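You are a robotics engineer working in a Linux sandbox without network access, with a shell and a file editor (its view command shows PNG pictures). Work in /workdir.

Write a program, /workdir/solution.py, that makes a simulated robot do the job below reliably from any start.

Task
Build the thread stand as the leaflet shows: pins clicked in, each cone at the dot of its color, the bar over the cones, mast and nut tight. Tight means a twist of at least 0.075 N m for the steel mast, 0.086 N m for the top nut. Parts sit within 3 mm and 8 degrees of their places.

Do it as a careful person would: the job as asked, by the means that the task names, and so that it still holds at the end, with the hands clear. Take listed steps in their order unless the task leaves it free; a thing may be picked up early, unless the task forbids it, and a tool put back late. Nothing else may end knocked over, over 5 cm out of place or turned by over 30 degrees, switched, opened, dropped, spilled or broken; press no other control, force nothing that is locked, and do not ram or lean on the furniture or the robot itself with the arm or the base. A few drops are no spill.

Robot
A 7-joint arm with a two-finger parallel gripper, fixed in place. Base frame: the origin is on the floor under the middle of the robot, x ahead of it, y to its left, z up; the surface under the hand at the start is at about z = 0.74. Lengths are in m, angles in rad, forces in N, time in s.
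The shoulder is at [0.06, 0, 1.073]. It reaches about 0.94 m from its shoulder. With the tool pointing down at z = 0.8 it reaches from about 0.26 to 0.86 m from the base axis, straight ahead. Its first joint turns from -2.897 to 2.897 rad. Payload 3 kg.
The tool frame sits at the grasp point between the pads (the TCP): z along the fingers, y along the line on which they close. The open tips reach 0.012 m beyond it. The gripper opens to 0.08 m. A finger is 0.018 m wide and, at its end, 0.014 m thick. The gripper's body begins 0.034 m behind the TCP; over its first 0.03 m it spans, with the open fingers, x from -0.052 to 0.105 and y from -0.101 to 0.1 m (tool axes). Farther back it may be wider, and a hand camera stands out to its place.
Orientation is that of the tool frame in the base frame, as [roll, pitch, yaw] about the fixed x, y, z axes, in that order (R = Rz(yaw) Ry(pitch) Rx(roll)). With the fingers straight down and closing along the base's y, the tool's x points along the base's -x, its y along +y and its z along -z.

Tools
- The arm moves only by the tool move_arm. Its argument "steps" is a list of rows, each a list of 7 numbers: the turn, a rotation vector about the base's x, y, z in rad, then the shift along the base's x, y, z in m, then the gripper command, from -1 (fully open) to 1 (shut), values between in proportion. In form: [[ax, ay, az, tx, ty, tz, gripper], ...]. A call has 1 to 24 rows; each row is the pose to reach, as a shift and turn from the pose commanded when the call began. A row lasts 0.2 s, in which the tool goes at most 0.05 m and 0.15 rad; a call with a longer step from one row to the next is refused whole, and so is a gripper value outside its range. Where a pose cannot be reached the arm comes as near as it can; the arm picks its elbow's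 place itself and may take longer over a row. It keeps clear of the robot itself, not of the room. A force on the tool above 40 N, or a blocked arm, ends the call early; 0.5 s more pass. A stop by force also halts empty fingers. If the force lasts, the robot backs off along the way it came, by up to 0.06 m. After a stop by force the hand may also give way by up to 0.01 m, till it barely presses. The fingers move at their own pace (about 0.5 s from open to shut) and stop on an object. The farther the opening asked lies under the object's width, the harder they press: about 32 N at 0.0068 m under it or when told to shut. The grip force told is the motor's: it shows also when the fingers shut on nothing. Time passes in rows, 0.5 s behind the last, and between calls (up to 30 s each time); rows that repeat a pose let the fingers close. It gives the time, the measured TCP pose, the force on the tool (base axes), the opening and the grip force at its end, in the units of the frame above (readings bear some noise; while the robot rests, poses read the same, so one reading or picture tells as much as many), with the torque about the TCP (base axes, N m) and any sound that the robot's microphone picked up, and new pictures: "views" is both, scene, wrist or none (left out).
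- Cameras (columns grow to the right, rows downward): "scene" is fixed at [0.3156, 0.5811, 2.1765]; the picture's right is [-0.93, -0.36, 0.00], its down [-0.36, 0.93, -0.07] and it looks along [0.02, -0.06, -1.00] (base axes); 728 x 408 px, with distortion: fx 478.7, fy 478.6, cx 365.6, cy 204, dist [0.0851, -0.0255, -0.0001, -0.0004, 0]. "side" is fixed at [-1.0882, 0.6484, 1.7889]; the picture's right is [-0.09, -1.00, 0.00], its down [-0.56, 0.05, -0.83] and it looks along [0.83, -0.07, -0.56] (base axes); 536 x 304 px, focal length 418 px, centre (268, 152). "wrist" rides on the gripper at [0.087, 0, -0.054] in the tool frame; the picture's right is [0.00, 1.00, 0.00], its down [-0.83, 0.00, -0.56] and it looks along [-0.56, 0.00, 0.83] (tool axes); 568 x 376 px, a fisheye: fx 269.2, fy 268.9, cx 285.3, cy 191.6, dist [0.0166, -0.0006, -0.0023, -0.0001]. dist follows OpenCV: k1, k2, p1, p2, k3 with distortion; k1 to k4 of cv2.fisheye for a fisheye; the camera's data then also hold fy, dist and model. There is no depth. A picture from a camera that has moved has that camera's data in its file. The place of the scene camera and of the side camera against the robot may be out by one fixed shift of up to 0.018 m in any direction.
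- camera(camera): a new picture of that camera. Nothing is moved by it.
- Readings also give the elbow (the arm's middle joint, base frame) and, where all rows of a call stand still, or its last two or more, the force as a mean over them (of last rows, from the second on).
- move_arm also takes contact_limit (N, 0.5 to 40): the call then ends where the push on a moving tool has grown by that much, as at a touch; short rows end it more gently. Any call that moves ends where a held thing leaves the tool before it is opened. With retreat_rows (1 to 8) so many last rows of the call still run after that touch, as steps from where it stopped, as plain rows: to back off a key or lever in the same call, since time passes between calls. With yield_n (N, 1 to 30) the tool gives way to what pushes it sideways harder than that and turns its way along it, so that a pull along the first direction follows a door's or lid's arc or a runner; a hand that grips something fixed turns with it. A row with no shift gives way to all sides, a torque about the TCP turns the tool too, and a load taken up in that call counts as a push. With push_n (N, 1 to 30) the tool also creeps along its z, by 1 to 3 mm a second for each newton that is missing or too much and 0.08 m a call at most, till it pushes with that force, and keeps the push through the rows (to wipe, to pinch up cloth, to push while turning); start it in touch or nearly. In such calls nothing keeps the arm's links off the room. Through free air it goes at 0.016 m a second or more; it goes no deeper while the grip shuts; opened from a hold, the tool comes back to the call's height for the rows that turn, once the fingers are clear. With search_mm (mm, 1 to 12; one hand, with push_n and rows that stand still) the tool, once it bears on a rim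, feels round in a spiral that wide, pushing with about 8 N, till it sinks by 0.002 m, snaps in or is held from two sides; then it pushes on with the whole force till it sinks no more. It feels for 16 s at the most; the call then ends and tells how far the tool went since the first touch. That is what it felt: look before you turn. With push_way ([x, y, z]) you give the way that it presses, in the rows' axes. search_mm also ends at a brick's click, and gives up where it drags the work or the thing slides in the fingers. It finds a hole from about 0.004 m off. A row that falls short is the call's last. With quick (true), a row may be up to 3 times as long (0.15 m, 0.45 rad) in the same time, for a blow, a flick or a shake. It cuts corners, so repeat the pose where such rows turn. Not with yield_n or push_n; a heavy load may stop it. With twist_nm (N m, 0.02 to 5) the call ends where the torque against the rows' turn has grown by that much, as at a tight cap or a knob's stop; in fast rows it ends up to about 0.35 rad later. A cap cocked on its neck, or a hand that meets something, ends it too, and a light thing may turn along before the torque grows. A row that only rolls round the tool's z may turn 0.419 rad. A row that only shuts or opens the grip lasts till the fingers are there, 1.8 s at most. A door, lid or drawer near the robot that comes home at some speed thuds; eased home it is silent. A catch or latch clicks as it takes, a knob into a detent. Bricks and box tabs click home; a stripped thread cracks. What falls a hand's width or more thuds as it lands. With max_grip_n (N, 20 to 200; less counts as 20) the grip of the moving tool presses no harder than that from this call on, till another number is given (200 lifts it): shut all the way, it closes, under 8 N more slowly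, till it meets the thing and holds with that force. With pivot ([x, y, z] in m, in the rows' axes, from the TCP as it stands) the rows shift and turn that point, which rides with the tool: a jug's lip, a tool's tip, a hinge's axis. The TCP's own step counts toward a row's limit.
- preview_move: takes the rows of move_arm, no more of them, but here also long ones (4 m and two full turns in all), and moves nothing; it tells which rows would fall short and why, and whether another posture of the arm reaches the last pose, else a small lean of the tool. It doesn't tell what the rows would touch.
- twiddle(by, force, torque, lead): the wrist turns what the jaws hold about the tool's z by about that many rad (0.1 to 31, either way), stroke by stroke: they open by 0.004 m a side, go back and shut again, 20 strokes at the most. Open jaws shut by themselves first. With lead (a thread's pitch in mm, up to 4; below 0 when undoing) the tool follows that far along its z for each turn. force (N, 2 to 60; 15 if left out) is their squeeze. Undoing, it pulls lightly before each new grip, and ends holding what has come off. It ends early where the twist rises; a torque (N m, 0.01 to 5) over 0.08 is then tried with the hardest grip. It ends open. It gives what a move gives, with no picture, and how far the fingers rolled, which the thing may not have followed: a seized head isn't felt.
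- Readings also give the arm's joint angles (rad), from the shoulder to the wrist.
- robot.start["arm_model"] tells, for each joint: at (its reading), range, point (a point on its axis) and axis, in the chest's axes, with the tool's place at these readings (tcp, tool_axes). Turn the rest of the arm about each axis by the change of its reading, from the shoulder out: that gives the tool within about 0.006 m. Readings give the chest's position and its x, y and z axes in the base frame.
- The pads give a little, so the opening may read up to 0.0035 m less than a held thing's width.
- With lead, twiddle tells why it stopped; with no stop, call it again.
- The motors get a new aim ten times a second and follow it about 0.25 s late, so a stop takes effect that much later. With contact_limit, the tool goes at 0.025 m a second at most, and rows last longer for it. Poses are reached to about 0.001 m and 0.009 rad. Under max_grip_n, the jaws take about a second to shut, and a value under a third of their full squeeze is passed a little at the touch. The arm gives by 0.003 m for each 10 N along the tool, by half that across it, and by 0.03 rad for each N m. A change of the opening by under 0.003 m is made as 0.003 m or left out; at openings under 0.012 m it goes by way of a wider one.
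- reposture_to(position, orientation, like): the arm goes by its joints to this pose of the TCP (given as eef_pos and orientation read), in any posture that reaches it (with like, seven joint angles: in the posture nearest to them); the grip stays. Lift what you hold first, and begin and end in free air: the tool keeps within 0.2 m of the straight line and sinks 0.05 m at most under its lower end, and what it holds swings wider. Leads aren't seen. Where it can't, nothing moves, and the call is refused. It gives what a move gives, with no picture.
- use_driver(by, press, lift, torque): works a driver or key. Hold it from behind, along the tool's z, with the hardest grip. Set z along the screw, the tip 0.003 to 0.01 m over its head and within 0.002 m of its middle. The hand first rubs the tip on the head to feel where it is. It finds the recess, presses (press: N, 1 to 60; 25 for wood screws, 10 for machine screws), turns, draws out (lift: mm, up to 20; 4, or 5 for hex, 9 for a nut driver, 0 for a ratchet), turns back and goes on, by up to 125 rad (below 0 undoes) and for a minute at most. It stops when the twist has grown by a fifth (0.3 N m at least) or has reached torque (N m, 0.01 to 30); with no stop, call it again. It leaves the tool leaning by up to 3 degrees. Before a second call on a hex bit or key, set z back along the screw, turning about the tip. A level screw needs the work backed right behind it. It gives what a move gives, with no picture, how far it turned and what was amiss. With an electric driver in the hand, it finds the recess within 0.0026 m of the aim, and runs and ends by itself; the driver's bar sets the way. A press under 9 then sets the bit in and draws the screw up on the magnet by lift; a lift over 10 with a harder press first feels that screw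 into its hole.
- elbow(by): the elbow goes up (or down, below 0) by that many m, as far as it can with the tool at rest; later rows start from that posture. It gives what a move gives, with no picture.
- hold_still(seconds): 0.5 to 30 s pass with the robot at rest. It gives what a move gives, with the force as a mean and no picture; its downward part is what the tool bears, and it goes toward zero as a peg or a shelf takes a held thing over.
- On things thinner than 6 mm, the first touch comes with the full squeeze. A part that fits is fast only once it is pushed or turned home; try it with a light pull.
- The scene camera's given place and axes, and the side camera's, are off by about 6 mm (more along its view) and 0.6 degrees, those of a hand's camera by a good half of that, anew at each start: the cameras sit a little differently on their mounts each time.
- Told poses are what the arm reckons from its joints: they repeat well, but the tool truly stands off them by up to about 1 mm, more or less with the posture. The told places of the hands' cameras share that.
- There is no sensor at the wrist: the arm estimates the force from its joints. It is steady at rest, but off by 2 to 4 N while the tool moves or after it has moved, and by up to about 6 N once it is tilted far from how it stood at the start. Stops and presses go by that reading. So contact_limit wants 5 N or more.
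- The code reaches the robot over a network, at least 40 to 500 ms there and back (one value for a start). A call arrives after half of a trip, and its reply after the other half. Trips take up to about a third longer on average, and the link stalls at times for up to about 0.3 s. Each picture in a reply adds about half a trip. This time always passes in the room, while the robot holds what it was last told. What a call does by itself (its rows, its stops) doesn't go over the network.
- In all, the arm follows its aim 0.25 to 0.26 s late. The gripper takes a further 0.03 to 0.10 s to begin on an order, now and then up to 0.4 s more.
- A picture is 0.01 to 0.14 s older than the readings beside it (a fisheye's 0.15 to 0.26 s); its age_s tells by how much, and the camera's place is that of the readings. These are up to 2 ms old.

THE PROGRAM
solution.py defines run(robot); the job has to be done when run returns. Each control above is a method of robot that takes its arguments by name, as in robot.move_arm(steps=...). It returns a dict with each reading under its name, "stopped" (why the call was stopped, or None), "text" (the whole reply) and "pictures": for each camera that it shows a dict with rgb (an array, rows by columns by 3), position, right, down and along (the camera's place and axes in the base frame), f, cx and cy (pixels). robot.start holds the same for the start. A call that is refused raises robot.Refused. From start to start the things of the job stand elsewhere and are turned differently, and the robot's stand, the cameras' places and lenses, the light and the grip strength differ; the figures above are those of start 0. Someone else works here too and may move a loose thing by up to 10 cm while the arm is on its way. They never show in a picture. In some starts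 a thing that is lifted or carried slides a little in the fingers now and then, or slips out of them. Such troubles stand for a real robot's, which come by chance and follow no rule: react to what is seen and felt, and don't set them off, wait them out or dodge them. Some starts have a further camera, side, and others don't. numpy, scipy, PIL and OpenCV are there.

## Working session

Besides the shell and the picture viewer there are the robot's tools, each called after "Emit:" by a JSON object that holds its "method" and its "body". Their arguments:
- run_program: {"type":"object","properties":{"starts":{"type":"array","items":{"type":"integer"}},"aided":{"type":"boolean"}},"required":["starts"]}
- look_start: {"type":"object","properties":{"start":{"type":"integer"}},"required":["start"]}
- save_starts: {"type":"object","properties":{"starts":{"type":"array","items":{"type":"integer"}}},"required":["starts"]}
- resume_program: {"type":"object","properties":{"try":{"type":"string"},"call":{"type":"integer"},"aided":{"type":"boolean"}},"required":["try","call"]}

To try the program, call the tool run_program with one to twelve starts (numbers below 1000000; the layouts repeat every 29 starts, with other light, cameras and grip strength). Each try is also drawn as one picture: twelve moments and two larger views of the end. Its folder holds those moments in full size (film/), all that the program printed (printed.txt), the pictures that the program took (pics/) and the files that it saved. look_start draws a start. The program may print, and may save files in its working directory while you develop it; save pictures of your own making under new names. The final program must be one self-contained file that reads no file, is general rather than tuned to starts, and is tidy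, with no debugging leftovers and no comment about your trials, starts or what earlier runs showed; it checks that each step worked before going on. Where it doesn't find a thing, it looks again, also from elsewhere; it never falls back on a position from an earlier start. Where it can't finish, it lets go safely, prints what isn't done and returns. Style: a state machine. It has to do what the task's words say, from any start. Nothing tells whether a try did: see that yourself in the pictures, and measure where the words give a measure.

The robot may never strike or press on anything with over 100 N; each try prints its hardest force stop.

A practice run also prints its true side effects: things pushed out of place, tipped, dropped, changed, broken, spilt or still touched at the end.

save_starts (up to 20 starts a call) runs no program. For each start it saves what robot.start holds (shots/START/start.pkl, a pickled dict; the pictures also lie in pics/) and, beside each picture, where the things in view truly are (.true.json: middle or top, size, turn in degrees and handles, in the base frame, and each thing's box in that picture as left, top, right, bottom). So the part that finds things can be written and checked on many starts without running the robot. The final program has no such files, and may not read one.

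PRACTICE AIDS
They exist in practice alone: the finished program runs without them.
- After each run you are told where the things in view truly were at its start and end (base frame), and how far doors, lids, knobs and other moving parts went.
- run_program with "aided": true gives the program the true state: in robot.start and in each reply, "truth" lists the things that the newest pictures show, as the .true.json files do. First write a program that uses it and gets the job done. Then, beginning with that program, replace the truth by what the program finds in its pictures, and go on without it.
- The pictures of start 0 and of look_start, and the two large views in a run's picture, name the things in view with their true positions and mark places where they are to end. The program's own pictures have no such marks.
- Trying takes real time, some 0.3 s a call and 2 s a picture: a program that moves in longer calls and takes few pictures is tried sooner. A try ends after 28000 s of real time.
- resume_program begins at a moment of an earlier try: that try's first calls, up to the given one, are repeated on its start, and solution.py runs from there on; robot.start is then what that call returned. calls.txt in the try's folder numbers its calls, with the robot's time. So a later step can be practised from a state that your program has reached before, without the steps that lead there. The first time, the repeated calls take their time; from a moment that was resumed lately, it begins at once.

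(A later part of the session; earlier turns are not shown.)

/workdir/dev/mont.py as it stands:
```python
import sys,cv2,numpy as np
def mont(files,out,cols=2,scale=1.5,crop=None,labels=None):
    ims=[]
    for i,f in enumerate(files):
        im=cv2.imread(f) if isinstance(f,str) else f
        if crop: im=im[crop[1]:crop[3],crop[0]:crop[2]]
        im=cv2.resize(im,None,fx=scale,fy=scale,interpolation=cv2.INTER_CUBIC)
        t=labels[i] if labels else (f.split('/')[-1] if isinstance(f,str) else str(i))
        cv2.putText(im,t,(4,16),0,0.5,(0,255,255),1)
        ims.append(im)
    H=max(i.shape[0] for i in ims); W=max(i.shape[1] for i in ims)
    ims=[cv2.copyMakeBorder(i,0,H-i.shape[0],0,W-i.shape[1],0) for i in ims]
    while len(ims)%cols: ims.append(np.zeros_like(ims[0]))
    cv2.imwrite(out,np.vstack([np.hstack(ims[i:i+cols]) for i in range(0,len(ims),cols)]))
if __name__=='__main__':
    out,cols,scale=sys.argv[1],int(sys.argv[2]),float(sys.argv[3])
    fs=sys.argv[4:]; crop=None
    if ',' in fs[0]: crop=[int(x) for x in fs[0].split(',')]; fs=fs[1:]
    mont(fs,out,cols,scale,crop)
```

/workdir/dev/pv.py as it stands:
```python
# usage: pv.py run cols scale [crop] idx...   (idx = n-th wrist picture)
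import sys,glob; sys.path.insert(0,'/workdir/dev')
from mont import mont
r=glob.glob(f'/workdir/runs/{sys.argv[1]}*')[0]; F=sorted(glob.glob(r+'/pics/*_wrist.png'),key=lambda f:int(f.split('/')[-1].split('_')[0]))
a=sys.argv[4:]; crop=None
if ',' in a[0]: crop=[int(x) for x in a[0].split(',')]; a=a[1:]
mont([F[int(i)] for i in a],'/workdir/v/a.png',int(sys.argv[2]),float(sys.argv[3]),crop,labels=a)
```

Emit:
{"method": "run_program", "body": {"starts": [204,206,207,208,209,210,211,213,215,216]}}

```text
start 204: the program ran to its end; ended at 1737 s after 598 calls; force stops 0; side effects: none; picture: runs/048_start204/film.png
truly, at the start (base frame, m): thread stand base middle [0.57, 0.273, 0.754], turned -49.0 degrees; felt pad middle [0.381, 0.274, 0.744], turned 172.0 degrees; cone holder middle [0.502, 0.178, 0.756], turned 24.0 degrees; yellow thread cone middle [0.834, -0.083, 0.796], turned -52.0 degrees; felt pad middle [0.336, 0.463, 0.744], turned 101.0 degrees; cone holder middle [0.858, 0.263, 0.756], turned 122.0 degrees; green thread cone middle [0.651, 0.037, 0.796], turned 96.0 degrees; felt pad middle [0.256, 0.413, 0.744], turned 163.0 degrees; cone holder middle [0.679, 0.366, 0.756], turned 168.0 degrees; red thread cone middle [0.573, 0.095, 0.796], turned -20.0 degrees; felt pad middle [0.137, 0.569, 0.744], turned 80.0 degrees; cone holder middle [0.571, 0.432, 0.756], turned -95.0 degrees; blue thread cone middle [0.764, 0.099, 0.796], turned -66.0 degrees; thread guide bar middle [0.382, 0.176, 0.745], turned -43.0 degrees; spool pin middle [0.459, 0.503, 0.788], turned -61.0 degrees; spool pin middle [0.439, 0.54, 0.788], turned -61.0 degrees
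truly, at the end (base frame, m): thread stand base middle [0.57, 0.273, 0.754], turned -49.0 degrees; felt pad middle [0.488, 0.367, 0.758], turned -168.0 degrees; cone holder middle [0.534, 0.314, 0.778], turned 46.0 degrees; yellow thread cone middle [0.488, 0.367, 0.818], turned 9.0 degrees; felt pad middle [0.534, 0.315, 0.758], turned 141.0 degrees; cone holder middle [0.488, 0.367, 0.778], turned -18.0 degrees; green thread cone middle [0.534, 0.314, 0.818], turned -173.0 degrees; felt pad middle [0.652, 0.18, 0.758], turned 46.0 degrees; cone holder middle [0.653, 0.179, 0.778], turned 69.0 degrees; red thread cone middle [0.607, 0.232, 0.818], turned -58.0 degrees; felt pad middle [0.607, 0.232, 0.758], turned -18.0 degrees; cone holder middle [0.607, 0.232, 0.778], turned 158.0 degrees; blue thread cone middle [0.653, 0.18, 0.818], turned -110.0 degrees; thread guide bar middle [0.57, 0.274, 0.964], turned 134.0 degrees; spool pin middle [0.606, 0.232, 0.787], turned 9.0 degrees; steel mast middle [0.57, 0.273, 0.866], turned -96.0 degrees
carry: the pad has slid in the fingers
carry: the pad has slid in the fingers
The stand is built.

start 206: the program ran to its end; ended at 1658 s after 563 calls; force stops 0; side effects: none; picture: runs/048_start206/film.png
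truly, at the start (base frame, m): thread stand base middle [0.347, 0.417, 0.754], turned -45.0 degrees; felt pad middle [-0.005, 0.517, 0.744], turned 145.0 degrees; cone holder middle [0.421, 0.562, 0.756], turned 132.0 degrees; yellow thread cone middle [0.546, 0.272, 0.796], turned -81.0 degrees; felt pad middle [0.103, 0.528, 0.744], turned -124.0 degrees; cone holder middle [0.273, 0.355, 0.756], turned 123.0 degrees; green thread cone middle [0.491, 0.205, 0.796], turned 43.0 degrees; felt pad middle [-0.094, 0.578, 0.744], turned 123.0 degrees; cone holder middle [0.442, 0.467, 0.756], turned -110.0 degrees; red thread cone middle [0.413, 0.136, 0.796], turned 165.0 degrees; felt pad middle [0.118, 0.711, 0.744], turned -74.0 degrees; cone holder middle [0.334, 0.565, 0.756], turned -137.0 degrees; blue thread cone middle [0.584, 0.361, 0.796], turned -141.0 degrees; thread guide bar middle [0.256, 0.305, 0.745], turned 133.0 degrees; spool pin middle [0.319, 0.657, 0.788], turned -41.0 degrees; spool pin middle [0.287, 0.685, 0.788], turned -41.0 degrees
truly, at the end (base frame, m): thread stand base middle [0.347, 0.417, 0.754], turned -45.0 degrees; felt pad middle [0.434, 0.329, 0.758], turned 110.0 degrees; cone holder middle [0.386, 0.379, 0.778], turned 48.0 degrees; yellow thread cone middle [0.257, 0.506, 0.818], turned -6.0 degrees; felt pad middle [0.308, 0.456, 0.758], turned -39.0 degrees; cone holder middle [0.435, 0.329, 0.778], turned -172.0 degrees; green thread cone middle [0.307, 0.456, 0.818], turned 118.0 degrees; felt pad middle [0.385, 0.378, 0.758], turned -12.0 degrees; cone holder middle [0.307, 0.456, 0.778], turned -75.0 degrees; red thread cone middle [0.387, 0.379, 0.818], turned 80.0 degrees; felt pad middle [0.258, 0.506, 0.758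], turned -168.0 degrees; cone holder middle [0.258, 0.506, 0.778], turned -91.0 degrees; blue thread cone middle [0.435, 0.329, 0.818], turned 154.0 degrees; thread guide bar middle [0.347, 0.417, 0.964], turned 135.0 degrees; steel mast middle [0.347, 0.417, 0.866], turned -53.0 degrees; top nut middle [0.347, 0.417, 0.978], turned -121.0 degrees
fit: the pad slipped out of the fingers
The stand is built.

start 207: the program ran to its end; ended at 1717 s after 568 calls; force stops 0; side effects: none; picture: runs/048_start207/film.png
truly, at the start (base frame, m): thread stand base middle [0.402, 0.423, 0.754], turned -44.0 degrees; felt pad middle [0.178, 0.559, 0.744], turned -154.0 degrees; cone holder middle [0.523, 0.608, 0.756], turned -133.0 degrees; yellow thread cone middle [0.67, 0.086, 0.796], turned -125.0 degrees; felt pad middle [-0.006, 0.644, 0.744], turned 152.0 degrees; cone holder middle [0.473, 0.507, 0.756], turned -93.0 degrees; green thread cone middle [0.592, 0.252, 0.796], turned -59.0 degrees; felt pad middle [0.061, 0.543, 0.744], turned 8.0 degrees; cone holder middle [0.297, 0.385, 0.756], turned -75.0 degrees; red thread cone middle [0.509, 0.201, 0.796], turned -65.0 degrees; felt pad middle [0.114, 0.683, 0.744], turned 96.0 degrees; cone holder middle [0.552, 0.461, 0.756], turned -71.0 degrees; blue thread cone middle [0.679, 0.411, 0.796], turned -9.0 degrees; thread guide bar middle [0.225, 0.348, 0.745], turned 128.0 degrees; spool pin middle [0.405, 0.649, 0.788], turned -51.0 degrees; spool pin middle [0.379, 0.682, 0.788], turned -51.0 degrees
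truly, at the end (base frame, m): thread stand base middle [0.402, 0.423, 0.754], turned -44.0 degrees; felt pad middle [0.492, 0.336, 0.758], turned 51.0 degrees; cone holder middle [0.441, 0.385, 0.778], turned 153.0 degrees; yellow thread cone middle [0.313, 0.511, 0.818], turned -79.0 degrees; felt pad middle [0.441, 0.385, 0.758], turned 27.0 degrees; cone holder middle [0.492, 0.336, 0.778], turned 143.0 degrees; green thread cone middle [0.362, 0.462, 0.818], turned -4.0 degrees; felt pad middle [0.362, 0.462, 0.758], turned 65.0 degrees; cone holder middle [0.362, 0.462, 0.778], turned 70.0 degrees; red thread cone middle [0.442, 0.385, 0.818], turned -119.0 degrees; felt pad middle [0.313, 0.511, 0.758], turned 81.0 degrees; cone holder middle [0.313, 0.511, 0.778], turned 44.0 degrees; blue thread cone middle [0.491, 0.337, 0.818], turned -73.0 degrees; thread guide bar middle [0.402, 0.424, 0.964], turned 134.0 degrees; spool pin middle [0.363, 0.462, 0.787], turned 74.0 degrees; spool pin middle [0.441, 0.385, 0.787], turned 15.0 degrees
verify: a holder is no longer where it was
The stand is built.

start 208: the program ran to its end; ended at 1794 s after 569 calls; force stops 0; side effects: none; picture: runs/048_start208/film.png
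truly, at the start (base frame, m): thread stand base middle [0.347, 0.488, 0.754], turned -45.0 degrees; felt pad middle [-0.058, 0.769, 0.744], turned 58.0 degrees; cone holder middle [0.386, 0.581, 0.756], turned 28.0 degrees; yellow thread cone middle [0.659, 0.161, 0.796], turned 62.0 degrees; felt pad middle [0.014, 0.561, 0.744], turned 149.0 degrees; cone holder middle [0.468, 0.512, 0.756], turned -118.0 degrees; green thread cone middle [0.552, 0.306, 0.796], turned 2.0 degrees; felt pad middle [0.282, 0.789, 0.744], turned 96.0 degrees; cone holder middle [0.381, 0.327, 0.756], turned 90.0 degrees; red thread cone middle [0.444, 0.232, 0.796], turned -180.0 degrees; felt pad middle [0.067, 0.673, 0.744], turned -12.0 degrees; cone holder middle [0.413, 0.641, 0.756], turned 119.0 degrees; blue thread cone middle [0.601, 0.428, 0.796], turned 11.0 degrees; thread guide bar middle [0.198, 0.438, 0.745], turned -35.0 degrees; spool pin middle [0.249, 0.689, 0.788], turned -40.0 degrees; spool pin middle [0.216, 0.716, 0.788], turned -40.0 degrees
truly, at the end (base frame, m): thread stand base middle [0.346, 0.488, 0.754], turned -45.0 degrees; felt pad middle [0.385, 0.449, 0.758], turned 172.0 degrees; cone holder middle [0.258, 0.577, 0.778], turned 151.0 degrees; yellow thread cone middle [0.258, 0.577, 0.818], turned 116.0 degrees; felt pad middle [0.258, 0.577, 0.758], turned 125.0 degrees; cone holder middle [0.307, 0.527, 0.778], turned 17.0 degrees; green thread cone middle [0.308, 0.527, 0.818], turned -23.0 degrees; felt pad middle [0.307, 0.526, 0.758], turned 40.0 degrees; cone holder middle [0.385, 0.449, 0.778], turned 15.0 degrees; red thread cone middle [0.385, 0.449, 0.818], turned 115.0 degrees; felt pad middle [0.435, 0.4, 0.758], turned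 14.0 degrees; cone holder middle [0.435, 0.399, 0.778], turned -95.0 degrees; blue thread cone middle [0.434, 0.4, 0.818], turned 46.0 degrees; thread guide bar middle [0.346, 0.488, 0.964], turned -44.0 degrees; spool pin middle [0.308, 0.527, 0.787], turned 75.0 degrees; spool pin middle [0.385, 0.449, 0.787], turned 15.0 degrees
inspect: the holder is no longer where it was
The stand is built.

start 209: the program ran to its end; ended at 1668 s after 574 calls; force stops 0; side effects: none; picture: runs/048_start209/film.png
truly, at the start (base frame, m): thread stand base middle [0.532, 0.375, 0.754], turned -46.0 degrees; felt pad middle [0.171, 0.595, 0.744], turned -99.0 degrees; cone holder middle [0.47, 0.649, 0.756], turned 150.0 degrees; yellow thread cone middle [0.78, 0.089, 0.796], turned -134.0 degrees; felt pad middle [0.259, 0.811, 0.744], turned -50.0 degrees; cone holder middle [0.566, 0.555, 0.756], turned -64.0 degrees; green thread cone middle [0.741, 0.213, 0.796], turned 39.0 degrees; felt pad middle [0.344, 0.5, 0.744], turned -14.0 degrees; cone holder middle [0.725, 0.387, 0.756], turned -54.0 degrees; red thread cone middle [0.632, 0.104, 0.796], turned -30.0 degrees; felt pad middle [0.293, 0.578, 0.744], turned 42.0 degrees; cone holder middle [0.428, 0.307, 0.756], turned -135.0 degrees; blue thread cone middle [0.79, 0.278, 0.796], turned -146.0 degrees; thread guide bar middle [0.306, 0.332, 0.745], turned -55.0 degrees; spool pin middle [0.413, 0.574, 0.788], turned -52.0 degrees; spool pin middle [0.387, 0.607, 0.788], turned -52.0 degrees
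truly, at the end (base frame, m): thread stand base middle [0.531, 0.375, 0.754], turned -46.0 degrees; felt pad middle [0.493, 0.415, 0.758], turned -35.0 degrees; cone holder middle [0.57, 0.336, 0.778], turned 165.0 degrees; yellow thread cone middle [0.444, 0.465, 0.818], turned -100.0 degrees; felt pad middle [0.444, 0.465, 0.758], turned 143.0 degrees; cone holder middle [0.444, 0.465, 0.778], turned -49.0 degrees; green thread cone middle [0.493, 0.416, 0.818], turned 32.0 degrees; felt pad middle [0.618, 0.285, 0.758], turned 129.0 degrees; cone holder middle [0.618, 0.286, 0.778], turned -21.0 degrees; red thread cone middle [0.569, 0.336, 0.818], turned -126.0 degrees; felt pad middle [0.57, 0.336, 0.758], turned 127.0 degrees; cone holder middle [0.493, 0.415, 0.778], turned 8.0 degrees; blue thread cone middle [0.619, 0.285, 0.818], turned -112.0 degrees; thread guide bar middle [0.531, 0.375, 0.964], turned -48.0 degrees; spool pin middle [0.618, 0.285, 0.787], turned -130.0 degrees; spool pin middle [0.444, 0.465, 0.787], turned -86.0 degrees
inspect: the holder is no longer where it was
The stand is built.

start 210: the program ran to its end; ended at 1872 s after 639 calls; force stops 0; side effects: none; picture: runs/048_start210/film.png
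truly, at the start (base frame, m): thread stand base middle [0.573, 0.222, 0.754], turned -137.0 degrees; felt pad middle [0.348, 0.366, 0.744], turned -100.0 degrees; cone holder middle [0.582, 0.364, 0.756], turned -105.0 degrees; yellow thread cone middle [0.891, -0.089, 0.796], turned 42.0 degrees; felt pad middle [0.336, 0.707, 0.744], turned -75.0 degrees; cone holder middle [0.771, -0.081, 0.756], turned 25.0 degrees; green thread cone middle [0.667, -0.026, 0.796], turned 122.0 degrees; felt pad middle [0.185, 0.479, 0.744], turned -4.0 degrees; cone holder middle [0.625, -0.113, 0.756], turned 56.0 degrees; red thread cone middle [0.565, 0.034, 0.796], turned -63.0 degrees; felt pad middle [0.328, 0.481, 0.744], turned 66.0 degrees; cone holder middle [0.489, 0.311, 0.756], turned 157.0 degrees; blue thread cone middle [0.726, 0.183, 0.796], turned -60.0 degrees; thread guide bar middle [0.391, 0.103, 0.745], turned -39.0 degrees; spool pin middle [0.514, 0.49, 0.788], turned -30.0 degrees; spool pin middle [0.478, 0.511, 0.788], turned -30.0 degrees
truly, at the end (base frame, m): thread stand base middle [0.573, 0.222, 0.754], turned -137.0 degrees; felt pad middle [0.663, 0.309, 0.758], turned -107.0 degrees; cone holder middle [0.481, 0.136, 0.778], turned -51.0 degrees; yellow thread cone middle [0.662, 0.308, 0.818], turned -54.0 degrees; felt pad middle [0.533, 0.184, 0.758], turned 38.0 degrees; cone holder middle [0.533, 0.185, 0.778], turned -62.0 degrees; green thread cone middle [0.612, 0.26, 0.818], turned -124.0 degrees; felt pad middle [0.482, 0.136, 0.758], turned -109.0 degrees; cone holder middle [0.613, 0.26, 0.778], turned -132.0 degrees; red thread cone middle [0.533, 0.184, 0.818], turned 170.0 degrees; felt pad middle [0.613, 0.26, 0.758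], turned -31.0 degrees; cone holder middle [0.663, 0.308, 0.778], turned 80.0 degrees; blue thread cone middle [0.481, 0.135, 0.818], turned 24.0 degrees; thread guide bar middle [0.572, 0.222, 0.964], turned 41.0 degrees; steel mast middle [0.573, 0.222, 0.866], turned -74.0 degrees; top nut middle [0.573, 0.222, 0.978], turned -56.0 degrees
inspect: the holder is no longer where it was
The stand is built.

start 211: the program ran to its end; ended at 1666 s after 554 calls; force stops 0; side effects: none; picture: runs/048_start211/film.png
truly, at the start (base frame, m): thread stand base middle [0.601, 0.396, 0.754], turned 131.0 degrees; felt pad middle [0.211, 0.404, 0.744], turned 121.0 degrees; cone holder middle [0.289, 0.374, 0.756], turned -20.0 degrees; yellow thread cone middle [0.717, 0.067, 0.796], turned 174.0 degrees; felt pad middle [0.29, 0.479, 0.744], turned -116.0 degrees; cone holder middle [0.474, 0.27, 0.756], turned -28.0 degrees; green thread cone middle [0.632, 0.197, 0.796], turned 106.0 degrees; felt pad middle [0.505, 0.678, 0.744], turned -178.0 degrees; cone holder middle [0.502, 0.34, 0.756], turned -163.0 degrees; red thread cone middle [0.555, 0.063, 0.796], turned -56.0 degrees; felt pad middle [0.394, 0.701, 0.744], turned -142.0 degrees; cone holder middle [0.388, 0.371, 0.756], turned 158.0 degrees; blue thread cone middle [0.771, 0.19, 0.796], turned 22.0 degrees; thread guide bar middle [0.392, 0.187, 0.745], turned -44.0 degrees; spool pin middle [0.414, 0.531, 0.788], turned -43.0 degrees; spool pin middle [0.384, 0.56, 0.788], turned -43.0 degrees
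truly, at the end (base frame, m): thread stand base middle [0.601, 0.396, 0.754], turned 131.0 degrees; felt pad middle [0.684, 0.303, 0.758], turned -87.0 degrees; cone holder middle [0.638, 0.356, 0.778], turned -159.0 degrees; yellow thread cone middle [0.683, 0.303, 0.818], turned 135.0 degrees; felt pad middle [0.518, 0.491, 0.758], turned -85.0 degrees; cone holder middle [0.564, 0.438, 0.778], turned 123.0 degrees; green thread cone middle [0.638, 0.356, 0.818], turned 57.0 degrees; felt pad middle [0.638, 0.356, 0.758], turned -137.0 degrees; cone holder middle [0.518, 0.491, 0.778], turned -103.0 degrees; red thread cone middle [0.564, 0.44, 0.818], turned -24.0 degrees; felt pad middle [0.565, 0.438, 0.758], turned 166.0 degrees; cone holder middle [0.684, 0.303, 0.778], turned -10.0 degrees; blue thread cone middle [0.518, 0.49, 0.818], turned 33.0 degrees; thread guide bar middle [0.601, 0.396, 0.964], turned 128.0 degrees; spool pin middle [0.637, 0.355, 0.787], turned -106.0 degrees; spool pin middle [0.518, 0.49, 0.787], turned -42.0 degrees
The stand is built.

start 213: the program ran to its end; ended at 2184 s after 645 calls; force stops 0; side effects: none; picture: runs/048_start213/film.png
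truly, at the start (base frame, m): thread stand base middle [0.523, 0.452, 0.754], turned -45.0 degrees; felt pad middle [0.25, 0.461, 0.744], turned 140.0 degrees; cone holder middle [0.281, 0.609, 0.756], turned -51.0 degrees; yellow thread cone middle [0.751, 0.21, 0.796], turned -22.0 degrees; felt pad middle [0.393, 0.417, 0.744], turned -148.0 degrees; cone holder middle [0.709, 0.464, 0.756], turned 0.0 degrees; green thread cone middle [0.655, 0.274, 0.796], turned -101.0 degrees; felt pad middle [0.185, 0.628, 0.744], turned 57.0 degrees; cone holder middle [0.517, 0.318, 0.756], turned -137.0 degrees; red thread cone middle [0.602, 0.143, 0.796], turned -16.0 degrees; felt pad middle [0.448, 0.729, 0.744], turned 121.0 degrees; cone holder middle [0.556, 0.214, 0.756], turned 1.0 degrees; blue thread cone middle [0.759, 0.386, 0.796], turned -158.0 degrees; thread guide bar middle [0.386, 0.333, 0.745], turned -42.0 degrees; spool pin middle [0.412, 0.639, 0.788], turned -45.0 degrees; spool pin middle [0.382, 0.669, 0.788], turned -45.0 degrees
truly, at the end (base frame, m): thread stand base middle [0.523, 0.452, 0.754], turned -45.0 degrees; felt pad middle [0.484, 0.491, 0.758], turned -156.0 degrees; cone holder middle [0.612, 0.364, 0.778], turned -68.0 degrees; yellow thread cone middle [0.434, 0.541, 0.818], turned -8.0 degrees; felt pad middle [0.563, 0.414, 0.758], turned 147.0 degrees; cone holder middle [0.484, 0.491, 0.778], turned 10.0 degrees; green thread cone middle [0.484, 0.491, 0.818], turned -107.0 degrees; felt pad middle [0.611, 0.364, 0.758], turned 112.0 degrees; cone holder middle [0.435, 0.541, 0.778], turned -72.0 degrees; red thread cone middle [0.562, 0.414, 0.818], turned -131.0 degrees; felt pad middle [0.435, 0.541, 0.758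], turned -6.0 degrees; cone holder middle [0.562, 0.414, 0.778], turned -84.0 degrees; blue thread cone middle [0.611, 0.365, 0.818], turned -113.0 degrees; thread guide bar middle [0.524, 0.452, 0.964], turned -47.0 degrees; spool pin middle [0.484, 0.491, 0.787], turned 68.0 degrees; spool pin middle [0.562, 0.413, 0.787], turned -90.0 degrees
verify: a holder is no longer where it was
The stand is built.

start 215: the program ran to its end; ended at 7440 s after 1900 calls; force stops 4, the hardest at 40 N; side effects: none; picture: runs/048_start215/film.png
truly, at the start (base frame, m): thread stand base middle [0.412, 0.396, 0.754], turned -37.0 degrees; felt pad middle [0.137, 0.468, 0.744], turned 64.0 degrees; cone holder middle [0.509, 0.471, 0.756], turned -90.0 degrees; yellow thread cone middle [0.758, 0.077, 0.796], turned -159.0 degrees; felt pad middle [0.041, 0.707, 0.744], turned -172.0 degrees; cone holder middle [0.612, 0.383, 0.756], turned 3.0 degrees; green thread cone middle [0.585, 0.254, 0.796], turned 6.0 degrees; felt pad middle [0.074, 0.586, 0.744], turned -53.0 degrees; cone holder middle [0.299, 0.597, 0.756], turned 111.0 degrees; red thread cone middle [0.523, 0.187, 0.796], turned -123.0 degrees; felt pad middle [0.208, 0.547, 0.744], turned -133.0 degrees; cone holder middle [0.458, 0.564, 0.756], turned -15.0 degrees; blue thread cone middle [0.743, 0.355, 0.796], turned -117.0 degrees; thread guide bar middle [0.282, 0.308, 0.745], turned -52.0 degrees; spool pin middle [0.409, 0.625, 0.788], turned -50.0 degrees; spool pin middle [0.382, 0.657, 0.788], turned -50.0 degrees
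truly, at the end (base frame, m): thread stand base middle [0.409, 0.392, 0.754], turned -35.0 degrees; felt pad middle [0.511, 0.32, 0.758], turned -130.0 degrees; cone holder middle [0.511, 0.319, 0.778], turned 95.0 degrees; yellow thread cone middle [0.758, 0.077, 0.796], turned -159.0 degrees; felt pad middle [0.454, 0.36, 0.758], turned -175.0 degrees; cone holder middle [0.307, 0.464, 0.778], turned 67.0 degrees; green thread cone middle [0.529, 0.565, 0.761], turned -135.0 degrees; felt pad middle [0.307, 0.463, 0.758], turned -59.0 degrees; cone holder middle [0.454, 0.36, 0.778], turned 155.0 degrees; red thread cone middle [0.523, 0.187, 0.796], turned -123.0 degrees; felt pad middle [0.326, 0.427, 0.766], turned -112.0 degrees; cone holder middle [0.36, 0.437, 0.776], turned -87.0 degrees; blue thread cone middle [0.743, 0.355, 0.796], turned -117.0 degrees; thread guide bar middle [0.282, 0.308, 0.745], turned -52.0 degrees; spool pin middle [0.307, 0.464, 0.787], turned -23.0 degrees; spool pin middle [0.511, 0.32, 0.787], turned -158.0 degrees
fit: the pin did not find its place
carry: the pin slipped out of the fingers
pick: the jaws did not get hold of the pin
pick: the jaws did not get hold of the pin
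pick: the jaws did not get hold of the pin
pick: the jaws did not get hold of the pin
pick: the jaws did not get hold of the pin
verify: the pad does not show in its place
carry: the pad slipped out of the fingers
verify: a holder is no longer where it was
verify: the holder does not show in its place
fit: the cone got stuck on its way down
fit: the cone got stuck on its way down
fit: the cone got stuck on its way down
fit: the cone got stuck on its way down
fit: the cone got stuck on its way down
fit: the cone got stuck on its way down
fit: the cone got stuck on its way down
verify: the cone does not show in its place
seek: stopped on the way (stopped in row 5: the force on the tool passed its limit at 40 N (the readings are f
seek: stopped on the way (stopped in row 8: the force on the tool passed its limit at 40 N (the readings are f
pick: stopped on the way (stopped in row 3: the force on the tool passed its limit at 40 N (the readings are f
seek: stopped on the way (stopped in row 21: the force on the tool passed its limit at 40 N (the readings are 
Not done: 4 x cone, 1 x bar, 1 x nut

start 216: the program ran to its end; ended at 4115 s after 1167 calls; force stops 1, the hardest at 54 N; side effects: ts nut on the floor; picture: runs/048_start216/film.png
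truly, at the start (base frame, m): thread stand base middle [0.576, 0.402, 0.754], turned -44.0 degrees; felt pad middle [0.319, 0.477, 0.744], turned 67.0 degrees; cone holder middle [0.667, 0.463, 0.756], turned -33.0 degrees; yellow thread cone middle [0.78, 0.138, 0.796], turned -43.0 degrees; felt pad middle [0.231, 0.555, 0.744], turned 19.0 degrees; cone holder middle [0.783, 0.347, 0.756], turned 143.0 degrees; green thread cone middle [0.701, 0.186, 0.796], turned -57.0 degrees; felt pad middle [0.183, 0.632, 0.744], turned -148.0 degrees; cone holder middle [0.624, 0.102, 0.756], turned -38.0 degrees; red thread cone middle [0.578, 0.144, 0.796], turned -43.0 degrees; felt pad middle [0.51, 0.75, 0.744], turned 75.0 degrees; cone holder middle [0.337, 0.357, 0.756], turned -131.0 degrees; blue thread cone middle [0.754, 0.257, 0.796], turned -36.0 degrees; thread guide bar middle [0.484, 0.315, 0.745], turned -53.0 degrees; spool pin middle [0.392, 0.628, 0.788], turned -46.0 degrees; spool pin middle [0.363, 0.659, 0.788], turned -46.0 degrees
truly, at the end (base frame, m): thread stand base middle [0.576, 0.402, 0.754], turned -44.0 degrees; felt pad middle [0.537, 0.44, 0.758], turned 155.0 degrees; cone holder middle [0.666, 0.314, 0.778], turned -52.0 degrees; yellow thread cone middle [0.487, 0.488, 0.818], turned -47.0 degrees; felt pad middle [0.666, 0.315, 0.758], turned -145.0 degrees; cone holder middle [0.487, 0.489, 0.778], turned 62.0 degrees; green thread cone middle [0.536, 0.44, 0.818], turned 18.0 degrees; felt pad middle [0.615, 0.363, 0.758], turned 130.0 degrees; red thread cone middle [0.617, 0.363, 0.818], turned -88.0 degrees; felt pad middle [0.486, 0.488, 0.758], turned -53.0 degrees; cone holder middle [0.536, 0.44, 0.778], turned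 -15.0 degrees; blue thread cone middle [0.666, 0.315, 0.818], turned -70.0 degrees; thread guide bar middle [0.576, 0.402, 0.964], turned -44.0 degrees; spool pin middle [0.615, 0.363, 0.787], turned -84.0 degrees; spool pin middle [0.666, 0.314, 0.787], turned -128.0 degrees; spool pin middle [0.487, 0.488, 0.787], turned -90.0 degrees
inspect: the pad is no longer where it was
carry: the nut slipped out of the fingers
choose: no nut is to be seen
choose: no nut is to be seen
choose: no nut is to be seen
choose: no nut is to be seen
choose: no nut is to be seen
choose: no nut is to be seen
choose: no nut is to be seen
choose: no nut is to be seen
choose: no nut is to be seen
seek: stopped on the way (stopped in row 18: the force on the tool passed its limit at 54 N (the readings are 
Not done: 1 x nut
```

```bash
cd /workdir; grep -v "unw\|  base \|  holder" runs/048_start215/debug.txt | cut -c1-170 | sed -n 1,150p
```

```text
mount [-0.38 -2.95  6.48] [-0.06 -0.01 -0.37] views 23 az [-28.87 103.49]
survey c25/p23 base(0.412,0.397,-37) rack(0.352,0.695,130) leaf(0.547,0.607,310) bar(0.283,0.311,128) pin(0.409,0.625,z0.746) pin(0.382,0.658,z0.746) pin(0.355,0.690,z0.7
== mast 0.0 from [0.29 0.76] r 0.80 tilt 8/8 lean 0 merit 0.74 rel 7 -> 15 
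  rod 0.6
  seen [-0.48 -0.02]
  there True c30/p26
  at [ 0.66 -0.38  0.1 ] swivel 28
  grip 0.0118 42.8 c36/p27
  arrive c39/p28 0.0118
  over [-0.52  0.1   2.  ] swivel 3
  lowered [-0.02 -0.2  -8.8 ] 
  quarter 4.8993 None
  twiddle [-0.17 -0.46 -1.8 ] 10.001 None None
  twiddle [-0.07 -0.46 -1.7 ] 10.001 None None
  twiddle [ 0.23 -0.56 -0.8 ] 3.875 None the twist at the wrist rose to the torque asked for
  rod stands 0.6906
  done c66/p29 299.7 
== pin -0.055 from [0.38 0.66] r 0.73 tilt -8/-8 lean 0 merit 0.70 rel 36 -> 49 
  rod 0.66
  seen [-0.23  0.09]
  there True c70/p32
  at [-0.08  0.09  0.6 ] swivel -17
  grip 0.009 43.1 c76/p33
  arrive c79/p34 0.009
   ** steer 4 c85/p34 [-0.7, -1.0, 1.6] stopped in row 2: the force on the tool changed by as much as was asked; the commanded pos
   ** steer 4 c86/p34 [-0.6, -1.7, 1.7] stopped in row 2: the force on the tool changed by as much as was asked; the commanded pos
  over [0.6 0.8 5.3] swivel -8
  lowered [0.67 1.65 5.4 ] 
  search [ 0.33 -0.95  2.  ]  
>>> c89/p34 fit: the pin did not find its place
   !! 90 move_arm left tool in touch move
>>> c93/p35 carry: the pin slipped out of the fingers
survey c122/p58 base(0.409,0.392,-35) rack(0.352,0.695,130) leaf(0.547,0.606,310) bar(0.283,0.310,128) pin(0.409,0.626,z0.746) pin(0.355,0.690,z0.746) pin(0.328,0.723,z0.
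  seek pin [((0.51), [0.364, 0.419, 0.792]), ((0.48), [0.364, 0.419, 0.792]), ((0.36), [0.286, 0.412, 0.747])]
  refit 0.2868 ([0.3649, 0.4194, 0.7922], ([ 98.5 , 175.55]))
  close c131/p62
  refit 0.2437 ([0.2825, 0.4211, 0.7541], ([143.49,  88.13]))
  close c140/p66
  refit 0.4155 ([0.4009, 0.3497, 0.7567], ([-34.94,  89.95]))
  close c149/p70
== pin 0.055 from [0.37 0.37] r 0.48 tilt -40/50 lean 90 merit 0.26 rel -71 -> 158 
  there True c152/p71
  at [-0.22 -0.25 -0.18] swivel -19
  grip 0.0 33.6 c158/p72
>>> c158/p72 pick: the jaws did not get hold of the pin
survey c200/p106 base(0.409,0.392,-35) rack(0.352,0.695,130) leaf(0.547,0.606,310) bar(0.283,0.310,128) pin(0.408,0.626,z0.746) pin(0.355,0.690,z0.746) pin(0.328,0.723,z0
  seek pin [((0.45), [0.365, 0.42, 0.799]), ((0.44), [0.365, 0.42, 0.798]), ((0.37), [0.283, 0.414, 0.751])]
  refit 0.2566 ([0.3664, 0.4201, 0.7921], ([ 83.29, 174.84]))
  close c206/p110
  refit 0.2547 ([0.2833, 0.4205, 0.754], ([143.57,  87.64]))
  close c215/p114
  refit 0.2629 ([0.2781, 0.4862, 0.7547], ([-124.54,   90.6 ]))
  close c224/p118
== pin 0.055 from [0.3  0.52] r 0.57 tilt -35/56 lean 91 merit 0.06 rel 125 -> 158 
  there True c225/p119
  at [0.16 0.34 0.11] swivel -4
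  grip 0.0 32.9 c231/p120
>>> c231/p120 pick: the jaws did not get hold of the pin
survey c273/p155 base(0.409,0.392,-35) rack(0.352,0.695,130) leaf(0.550,0.606,310) bar(0.282,0.310,128) pin(0.409,0.625,z0.746) pin(0.355,0.690,z0.746) pin(0.328,0.723,z0
  seek pin [((0.54), [0.365, 0.42, 0.791]), ((0.53), [0.365, 0.42, 0.792]), ((0.45), [0.372, 0.37, 0.756])]
  refit 0.2771 ([0.3655, 0.4201, 0.7896], ([-93.39,   5.19]))
  close c279/p159
  refit 0.3933 ([0.371, 0.3713, 0.7557], ([145.74,  90.43]))
  close c287/p163
== pin 0.055 from [0.41 0.35] r 0.49 tilt -40/50 lean 90 merit 0.41 rel 101 -> 158 
  there True c289/p164
  at [-0.12  0.13  0.62] swivel -16
  grip 0.0 33.8 c295/p165
>>> c295/p165 pick: the jaws did not get hold of the pin
survey c339/p201 base(0.409,0.392,-35) rack(0.352,0.695,130) leaf(0.547,0.606,310) bar(0.283,0.310,128) pin(0.409,0.625,z0.746) pin(0.355,0.690,z0.746) pin(0.328,0.723,z0
  seek pin [((0.53), [0.367, 0.423, 0.792]), ((0.5), [0.367, 0.423, 0.793]), ((0.35), [0.288, 0.412, 0.743])]
  refit 0.3105 ([0.3674, 0.4229, 0.7916], ([-174.15,  175.98]))
  close c349/p205
  refit 0.2581 ([0.2791, 0.423, 0.7545], ([142.99,  95.51]))
  close c358/p209
  refit 0.3469 ([0.4, 0.3493, 0.756], ([-36.37,  89.42]))
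  close c365/p212
  seek holder [((0.27), [0.331, 0.382, 0.754]), ((0.26), [0.27, 0.429, 0.766]), ((0.26), [0.279, 0.422, 0.763])]
  refit 0.2187 ([0.3312, 0.3902, 0.7726], ([-59.7 , 162.86]))
  close c376/p216
  refit 0.194 ([0.2663, 0.4423, 0.7669], ([156.69,  71.41]))
  close c385/p220
  refit 0.2901 ([0.3855, 0.3473, 0.7542], ([134.31,  90.2 ]))
  close c392/p224
== pin 0.055 from [0.37 0.38] r 0.48 tilt -40/50 lean 90 merit 0.30 rel -87 -> 158 
  there True c395/p225
  at [-0.49  0.06  0.22] swivel -25
  grip 0.0 33.5 c401/p226
>>> c401/p226 pick: the jaws did not get hold of the pin
survey c443/p260 base(0.409,0.392,-35) rack(0.352,0.695,130) leaf(0.547,0.607,310) bar(0.283,0.311,128) pin(0.409,0.625,z0.746) pin(0.355,0.690,z0.746) pin(0.329,0.723,z0
  seek pin [((0.58), [0.367, 0.423, 0.792]), ((0.57), [0.367, 0.423, 0.793]), ((0.41), [0.401, 0.35, 0.756])]
  refit 0.3043 ([0.3669, 0.4228, 0.7889], ([-2.95,  4.63]))
  close c451/p264
  refit 0.3739 ([0.4016, 0.3499, 0.756], ([-35.11,  90.38]))
  close c460/p268
  seek holder [((0.3), [0.338, 0.377, 0.767]), ((0.3), [0.27, 0.429, 0.766]), ((0.3), [0.275, 0.422, 0.769])]
  refit 0.247 ([0.3547, 0.3752, 0.7652], ([-58.28,  89.7 ]))
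  close c466/p272
  refit 0.2005 ([0.2672, 0.4478, 0.771], ([9.21, 8.04]))
  close c474/p276
  refit 0.2565 ([0.3801, 0.3507, 0.7561], ([-27.9 ,  89.64]))
  close c485/p280
== pin 0.055 from [0.37 0.37] r 0.48 tilt -40/50 lean 90 merit 0.33 rel -86 -> 158 
  there True c488/p281
  at [-0.1   0.09  0.42] swivel 2
  grip 0.0 33.4 c494/p282
>>> c494/p282 pick: the jaws did not get hold of the pin
survey c537/p317 base(0.409,0.392,-35) rack(0.352,0.695,130) leaf(0.546,0.606,310) bar(0.282,0.310,128) pin(0.409,0.626,z0.746) pin(0.355,0.690,z0.746) pin(0.328,0.723,z0
  seek pin [((0.55), [0.367, 0.423, 0.792]), ((0.53), [0.367, 0.423, 0.794]), ((0.4), [0.285, 0.412, 0.75])]
  refit 0.3073 ([0.3659, 0.4231, 0.7887], ([-9.19,  6.21]))
  close c545/p321
  refit 0.2476 ([0.2795, 0.4235, 0.754], ([143.26,  86.9 ]))
  close c554/p325
  refit 0.274 ([0.4565, 0.299, 0.7582], ([143.6 ,  89.02]))
  close c563/p329
  seek holder [((0.27), [0.381, 0.35, 0.755]), ((0.27), [0.271, 0.429, 0.765]), ((0.26), [0.33, 0.385, 0.761])]
  refit 0.2601 ([0.3546, 0.3717, 0.7678], ([-92.62,  15.94]))
  close c570/p333
  refit 0.1843 ([0.2625, 0.4422, 0.769], ([174.91,   9.86]))
  close c579/p337
  refit 0.2267 ([0.3566, 0.3746, 0.7706], ([-69.1 ,   5.93]))
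  close c590/p341
== pin -0.055 from [0.35 0.69] r 0.75 tilt -4/-4 lean 0 merit 0.72 rel 33 -> 61 
  rod 0.79
  seen [-0.2  -0.06]
  there True c595/p344
  at [-0.6  -0.36  0.  ] swivel 1
  grip 0.0081 43.1 c601/p345
  arrive c604/p346 0.009
   ** steer 2 c608/p346 [-2.7, -1.1, 2.4] stopped in row 2: the force on the tool changed by as much as was asked; the commanded pos
   ** steer 2 c609/p346 [-2.9, -1.1, 1.6] stopped in row 2: the force on the tool changed by as much as was asked; the commanded pos
  over [-1.66  1.78 13.21] swivel 1
  lowered [-1.83  2.12 13.21] 
  search [-3.65  5.51 11.7 ] snap  it sank and bears again, or is h
  press 25 snap 20.4108
  rod stands 0.4247
  done c617/p347 2684.3 
== pin 0.055 from [0.33 0.72] r 0.77 tilt -30/-30 lean 0 merit 0.75 rel 100 -> -18 
  rod 0.89
  seen [-0.11 -0.25]
  there True c622/p350
  at [-0.05  0.96  0.1 ] swivel -10
  grip 0.009 42.8 c628/p351
  arrive c631/p352 0.009
  over [ 0.22 -0.09  2.3 ] swivel 3
  lowered [ 0.06 -0.73 -4.6 ] 
  press 25 snap 0.2031
  rod stands 0.5884
  done c643/p353 2761.2 
== pin -0.125 from [0.41 0.63] r 0.72 tilt 0/0 lean 0 merit 0.97 rel 19 -> 43 
```

View /workdir/runs/048_start215/film.png

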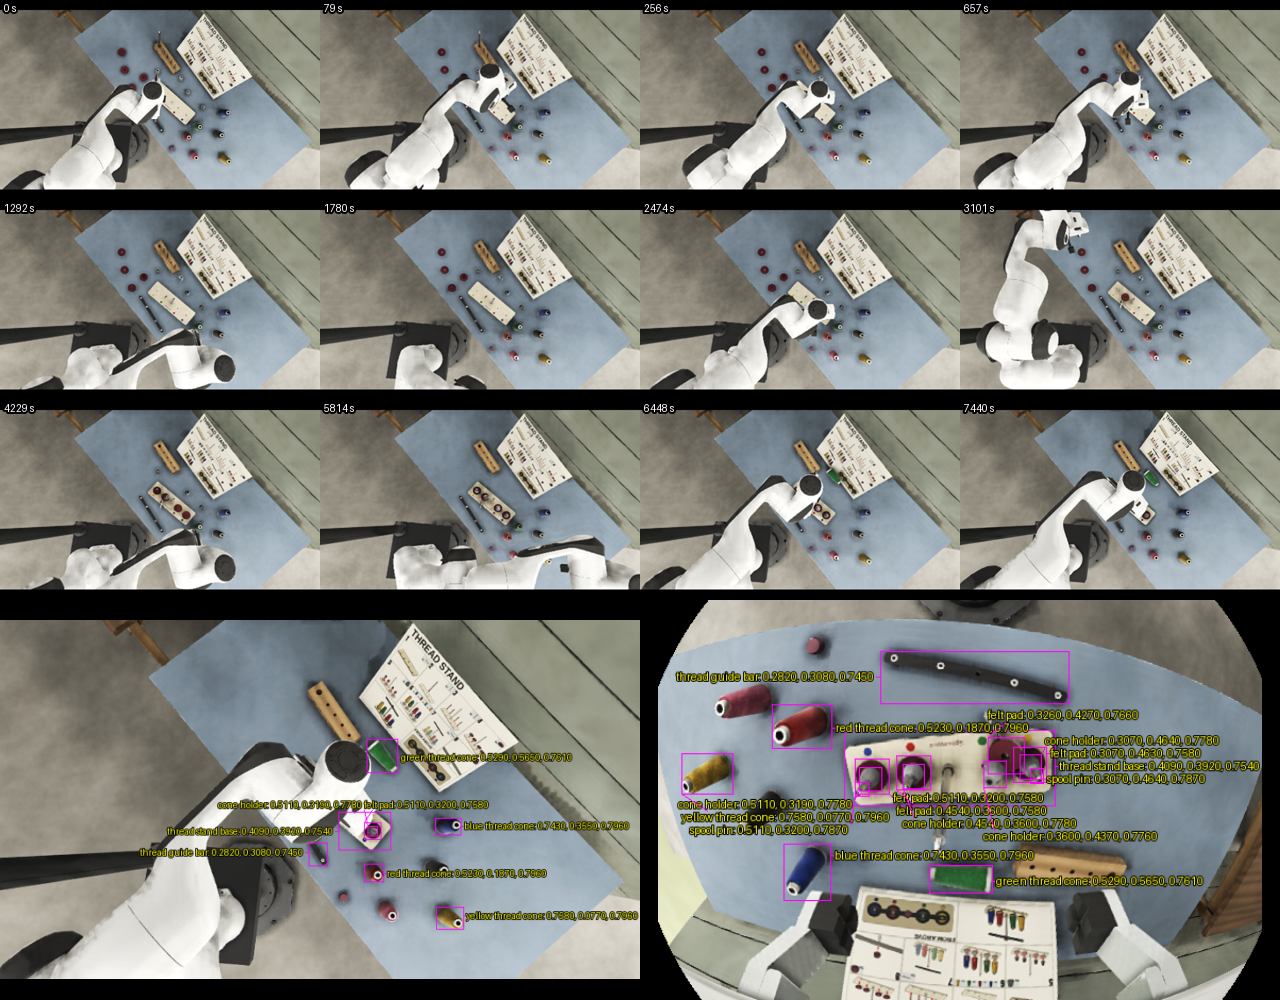

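```bash
cd /workdir && python3 dev/pv.py 048_start215 3 1.0 33 34 35 59 60 61 345 346 347; sed -n 84,94p runs/048_start215/calls.txt | cut -c1-400; grep -v "unw\|  base \|  holder" runs/048_start215/debug.txt | cut -c1-150 | sed -n 150,215p
```

```text
84 349.7 s move_arm
85 351.0 s move_arm
86 352.4 s move_arm
87 353.6 s move_arm
88 370.9 s move_arm
89 372.2 s move_arm
90 373.3 s move_arm
91 377.6 s move_arm
92 381.6 s move_arm
93 383.4 s move_arm
94 384.9 s move_arm
== pin -0.125 from [0.41 0.63] r 0.72 tilt 0/0 lean 0 merit 0.97 rel 19 -> 43 
  rod 0.76
  seen [-0.21  0.25]
  there True c647/p356
  at [-0.33  0.33  0.7 ] swivel -6
  grip 0.009 43.0 c653/p357
  arrive c655/p358 0.009
  over [0.03 0.79 2.7 ] swivel -5
  lowered [ 0.17  0.44 -6.1 ] 
  press 25 snap -0.5006
  rod stands 0.6943
  done c667/p359 2828.8 
== pin 0.125 from [0.37 0.42] r 0.52 tilt -16/-16 lean 0 merit 0.42 rel 46 -> -70 
  rod 0.58
  seen [0.52 1.24]
  there True c671/p362
  at [ 0.01  0.74 -0.3 ] swivel -5
  grip 0.0078 43.1 c677/p363
   !! 678 move_arm pop None
  arrive c681/p364 0.0078
   ** steer 3 c686/p364 [-0.9, -0.9, -1.1] stopped in row 2: the force on the tool changed by as much as was asked; the commanded pos
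  over [0.53 0.1  4.3 ] swivel -2
  lowered [ 0.46 -0.07 -0.7 ] snap
  press 25 snap 7.4023
  rod stands 0.399
  done c694/p365 2898.6 
== pad -0.055 from [0.21 0.55] r 0.57 tilt -4/-4 lean 0 merit 0.63 rel 5 -> 51 
  seen [-0.86 -0.51]
  redness 0.5545 12
  there True c698/p368
  at [-0.76 -0.14 -0.2 ] swivel -12
  grip 0.0487 3.2 c704/p369
  arrive c707/p370 0.0484
  felt 7037 0
  over [-0.02 -0.2   2.  ] swivel -5
  lowered [ -0.41   0.12 -42.7 ] 
  sits [3.31 3.9 ]
  sits [4.06 1.89]
  sits [2.85 2.2 ]
>>> c719/p373 verify: the pad does not show in its place
  sits [5.4  1.17]
  sits [3.71 1.57]
  sits [2.12 2.84]
  sits [0.43 4.11]
  sits [-0.51  5.76]
  sits [1.85 0.4 ]
  sits [0.97 3.29]
  sits [-2.26 -0.29]
survey c746/p396 base(0.409,0.392,-35) rack(0.352,0.695,130) leaf(0.547,0.607,310) bar(0.283,0.311,128) cone(0.585,0.255) cone(0.523,0.188) cone(0.714
== pad 0.055 from [0.04 0.71] r 0.71 tilt 4/4 lean 0 merit 0.52 rel 18 -> 62 
  seen [-1.16 -0.68]
  redness 0.4823 12
  there True c751/p399
  at [-0.15 -0.02  0.5 ] swivel 5
  grip 0.0482 3.1 c757/p400
   !! 760 move_arm None stopped in row 21: the held thing left the tool; the commanded pose is now the measured one
>>> c761/p400 carry: the pad slipped out of the fingers
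  sits [-0.45  0.32]
  sits [0.28 0.56]
  sits [0.72 0.42]
  sits [0.18 0.42]
  sits [1.38 0.61]
  sits [0.48 0.7 ]
  sits [0.72 0.18]
  sits [-0.04  0.35]
  sits [-0.21  0.32]
```

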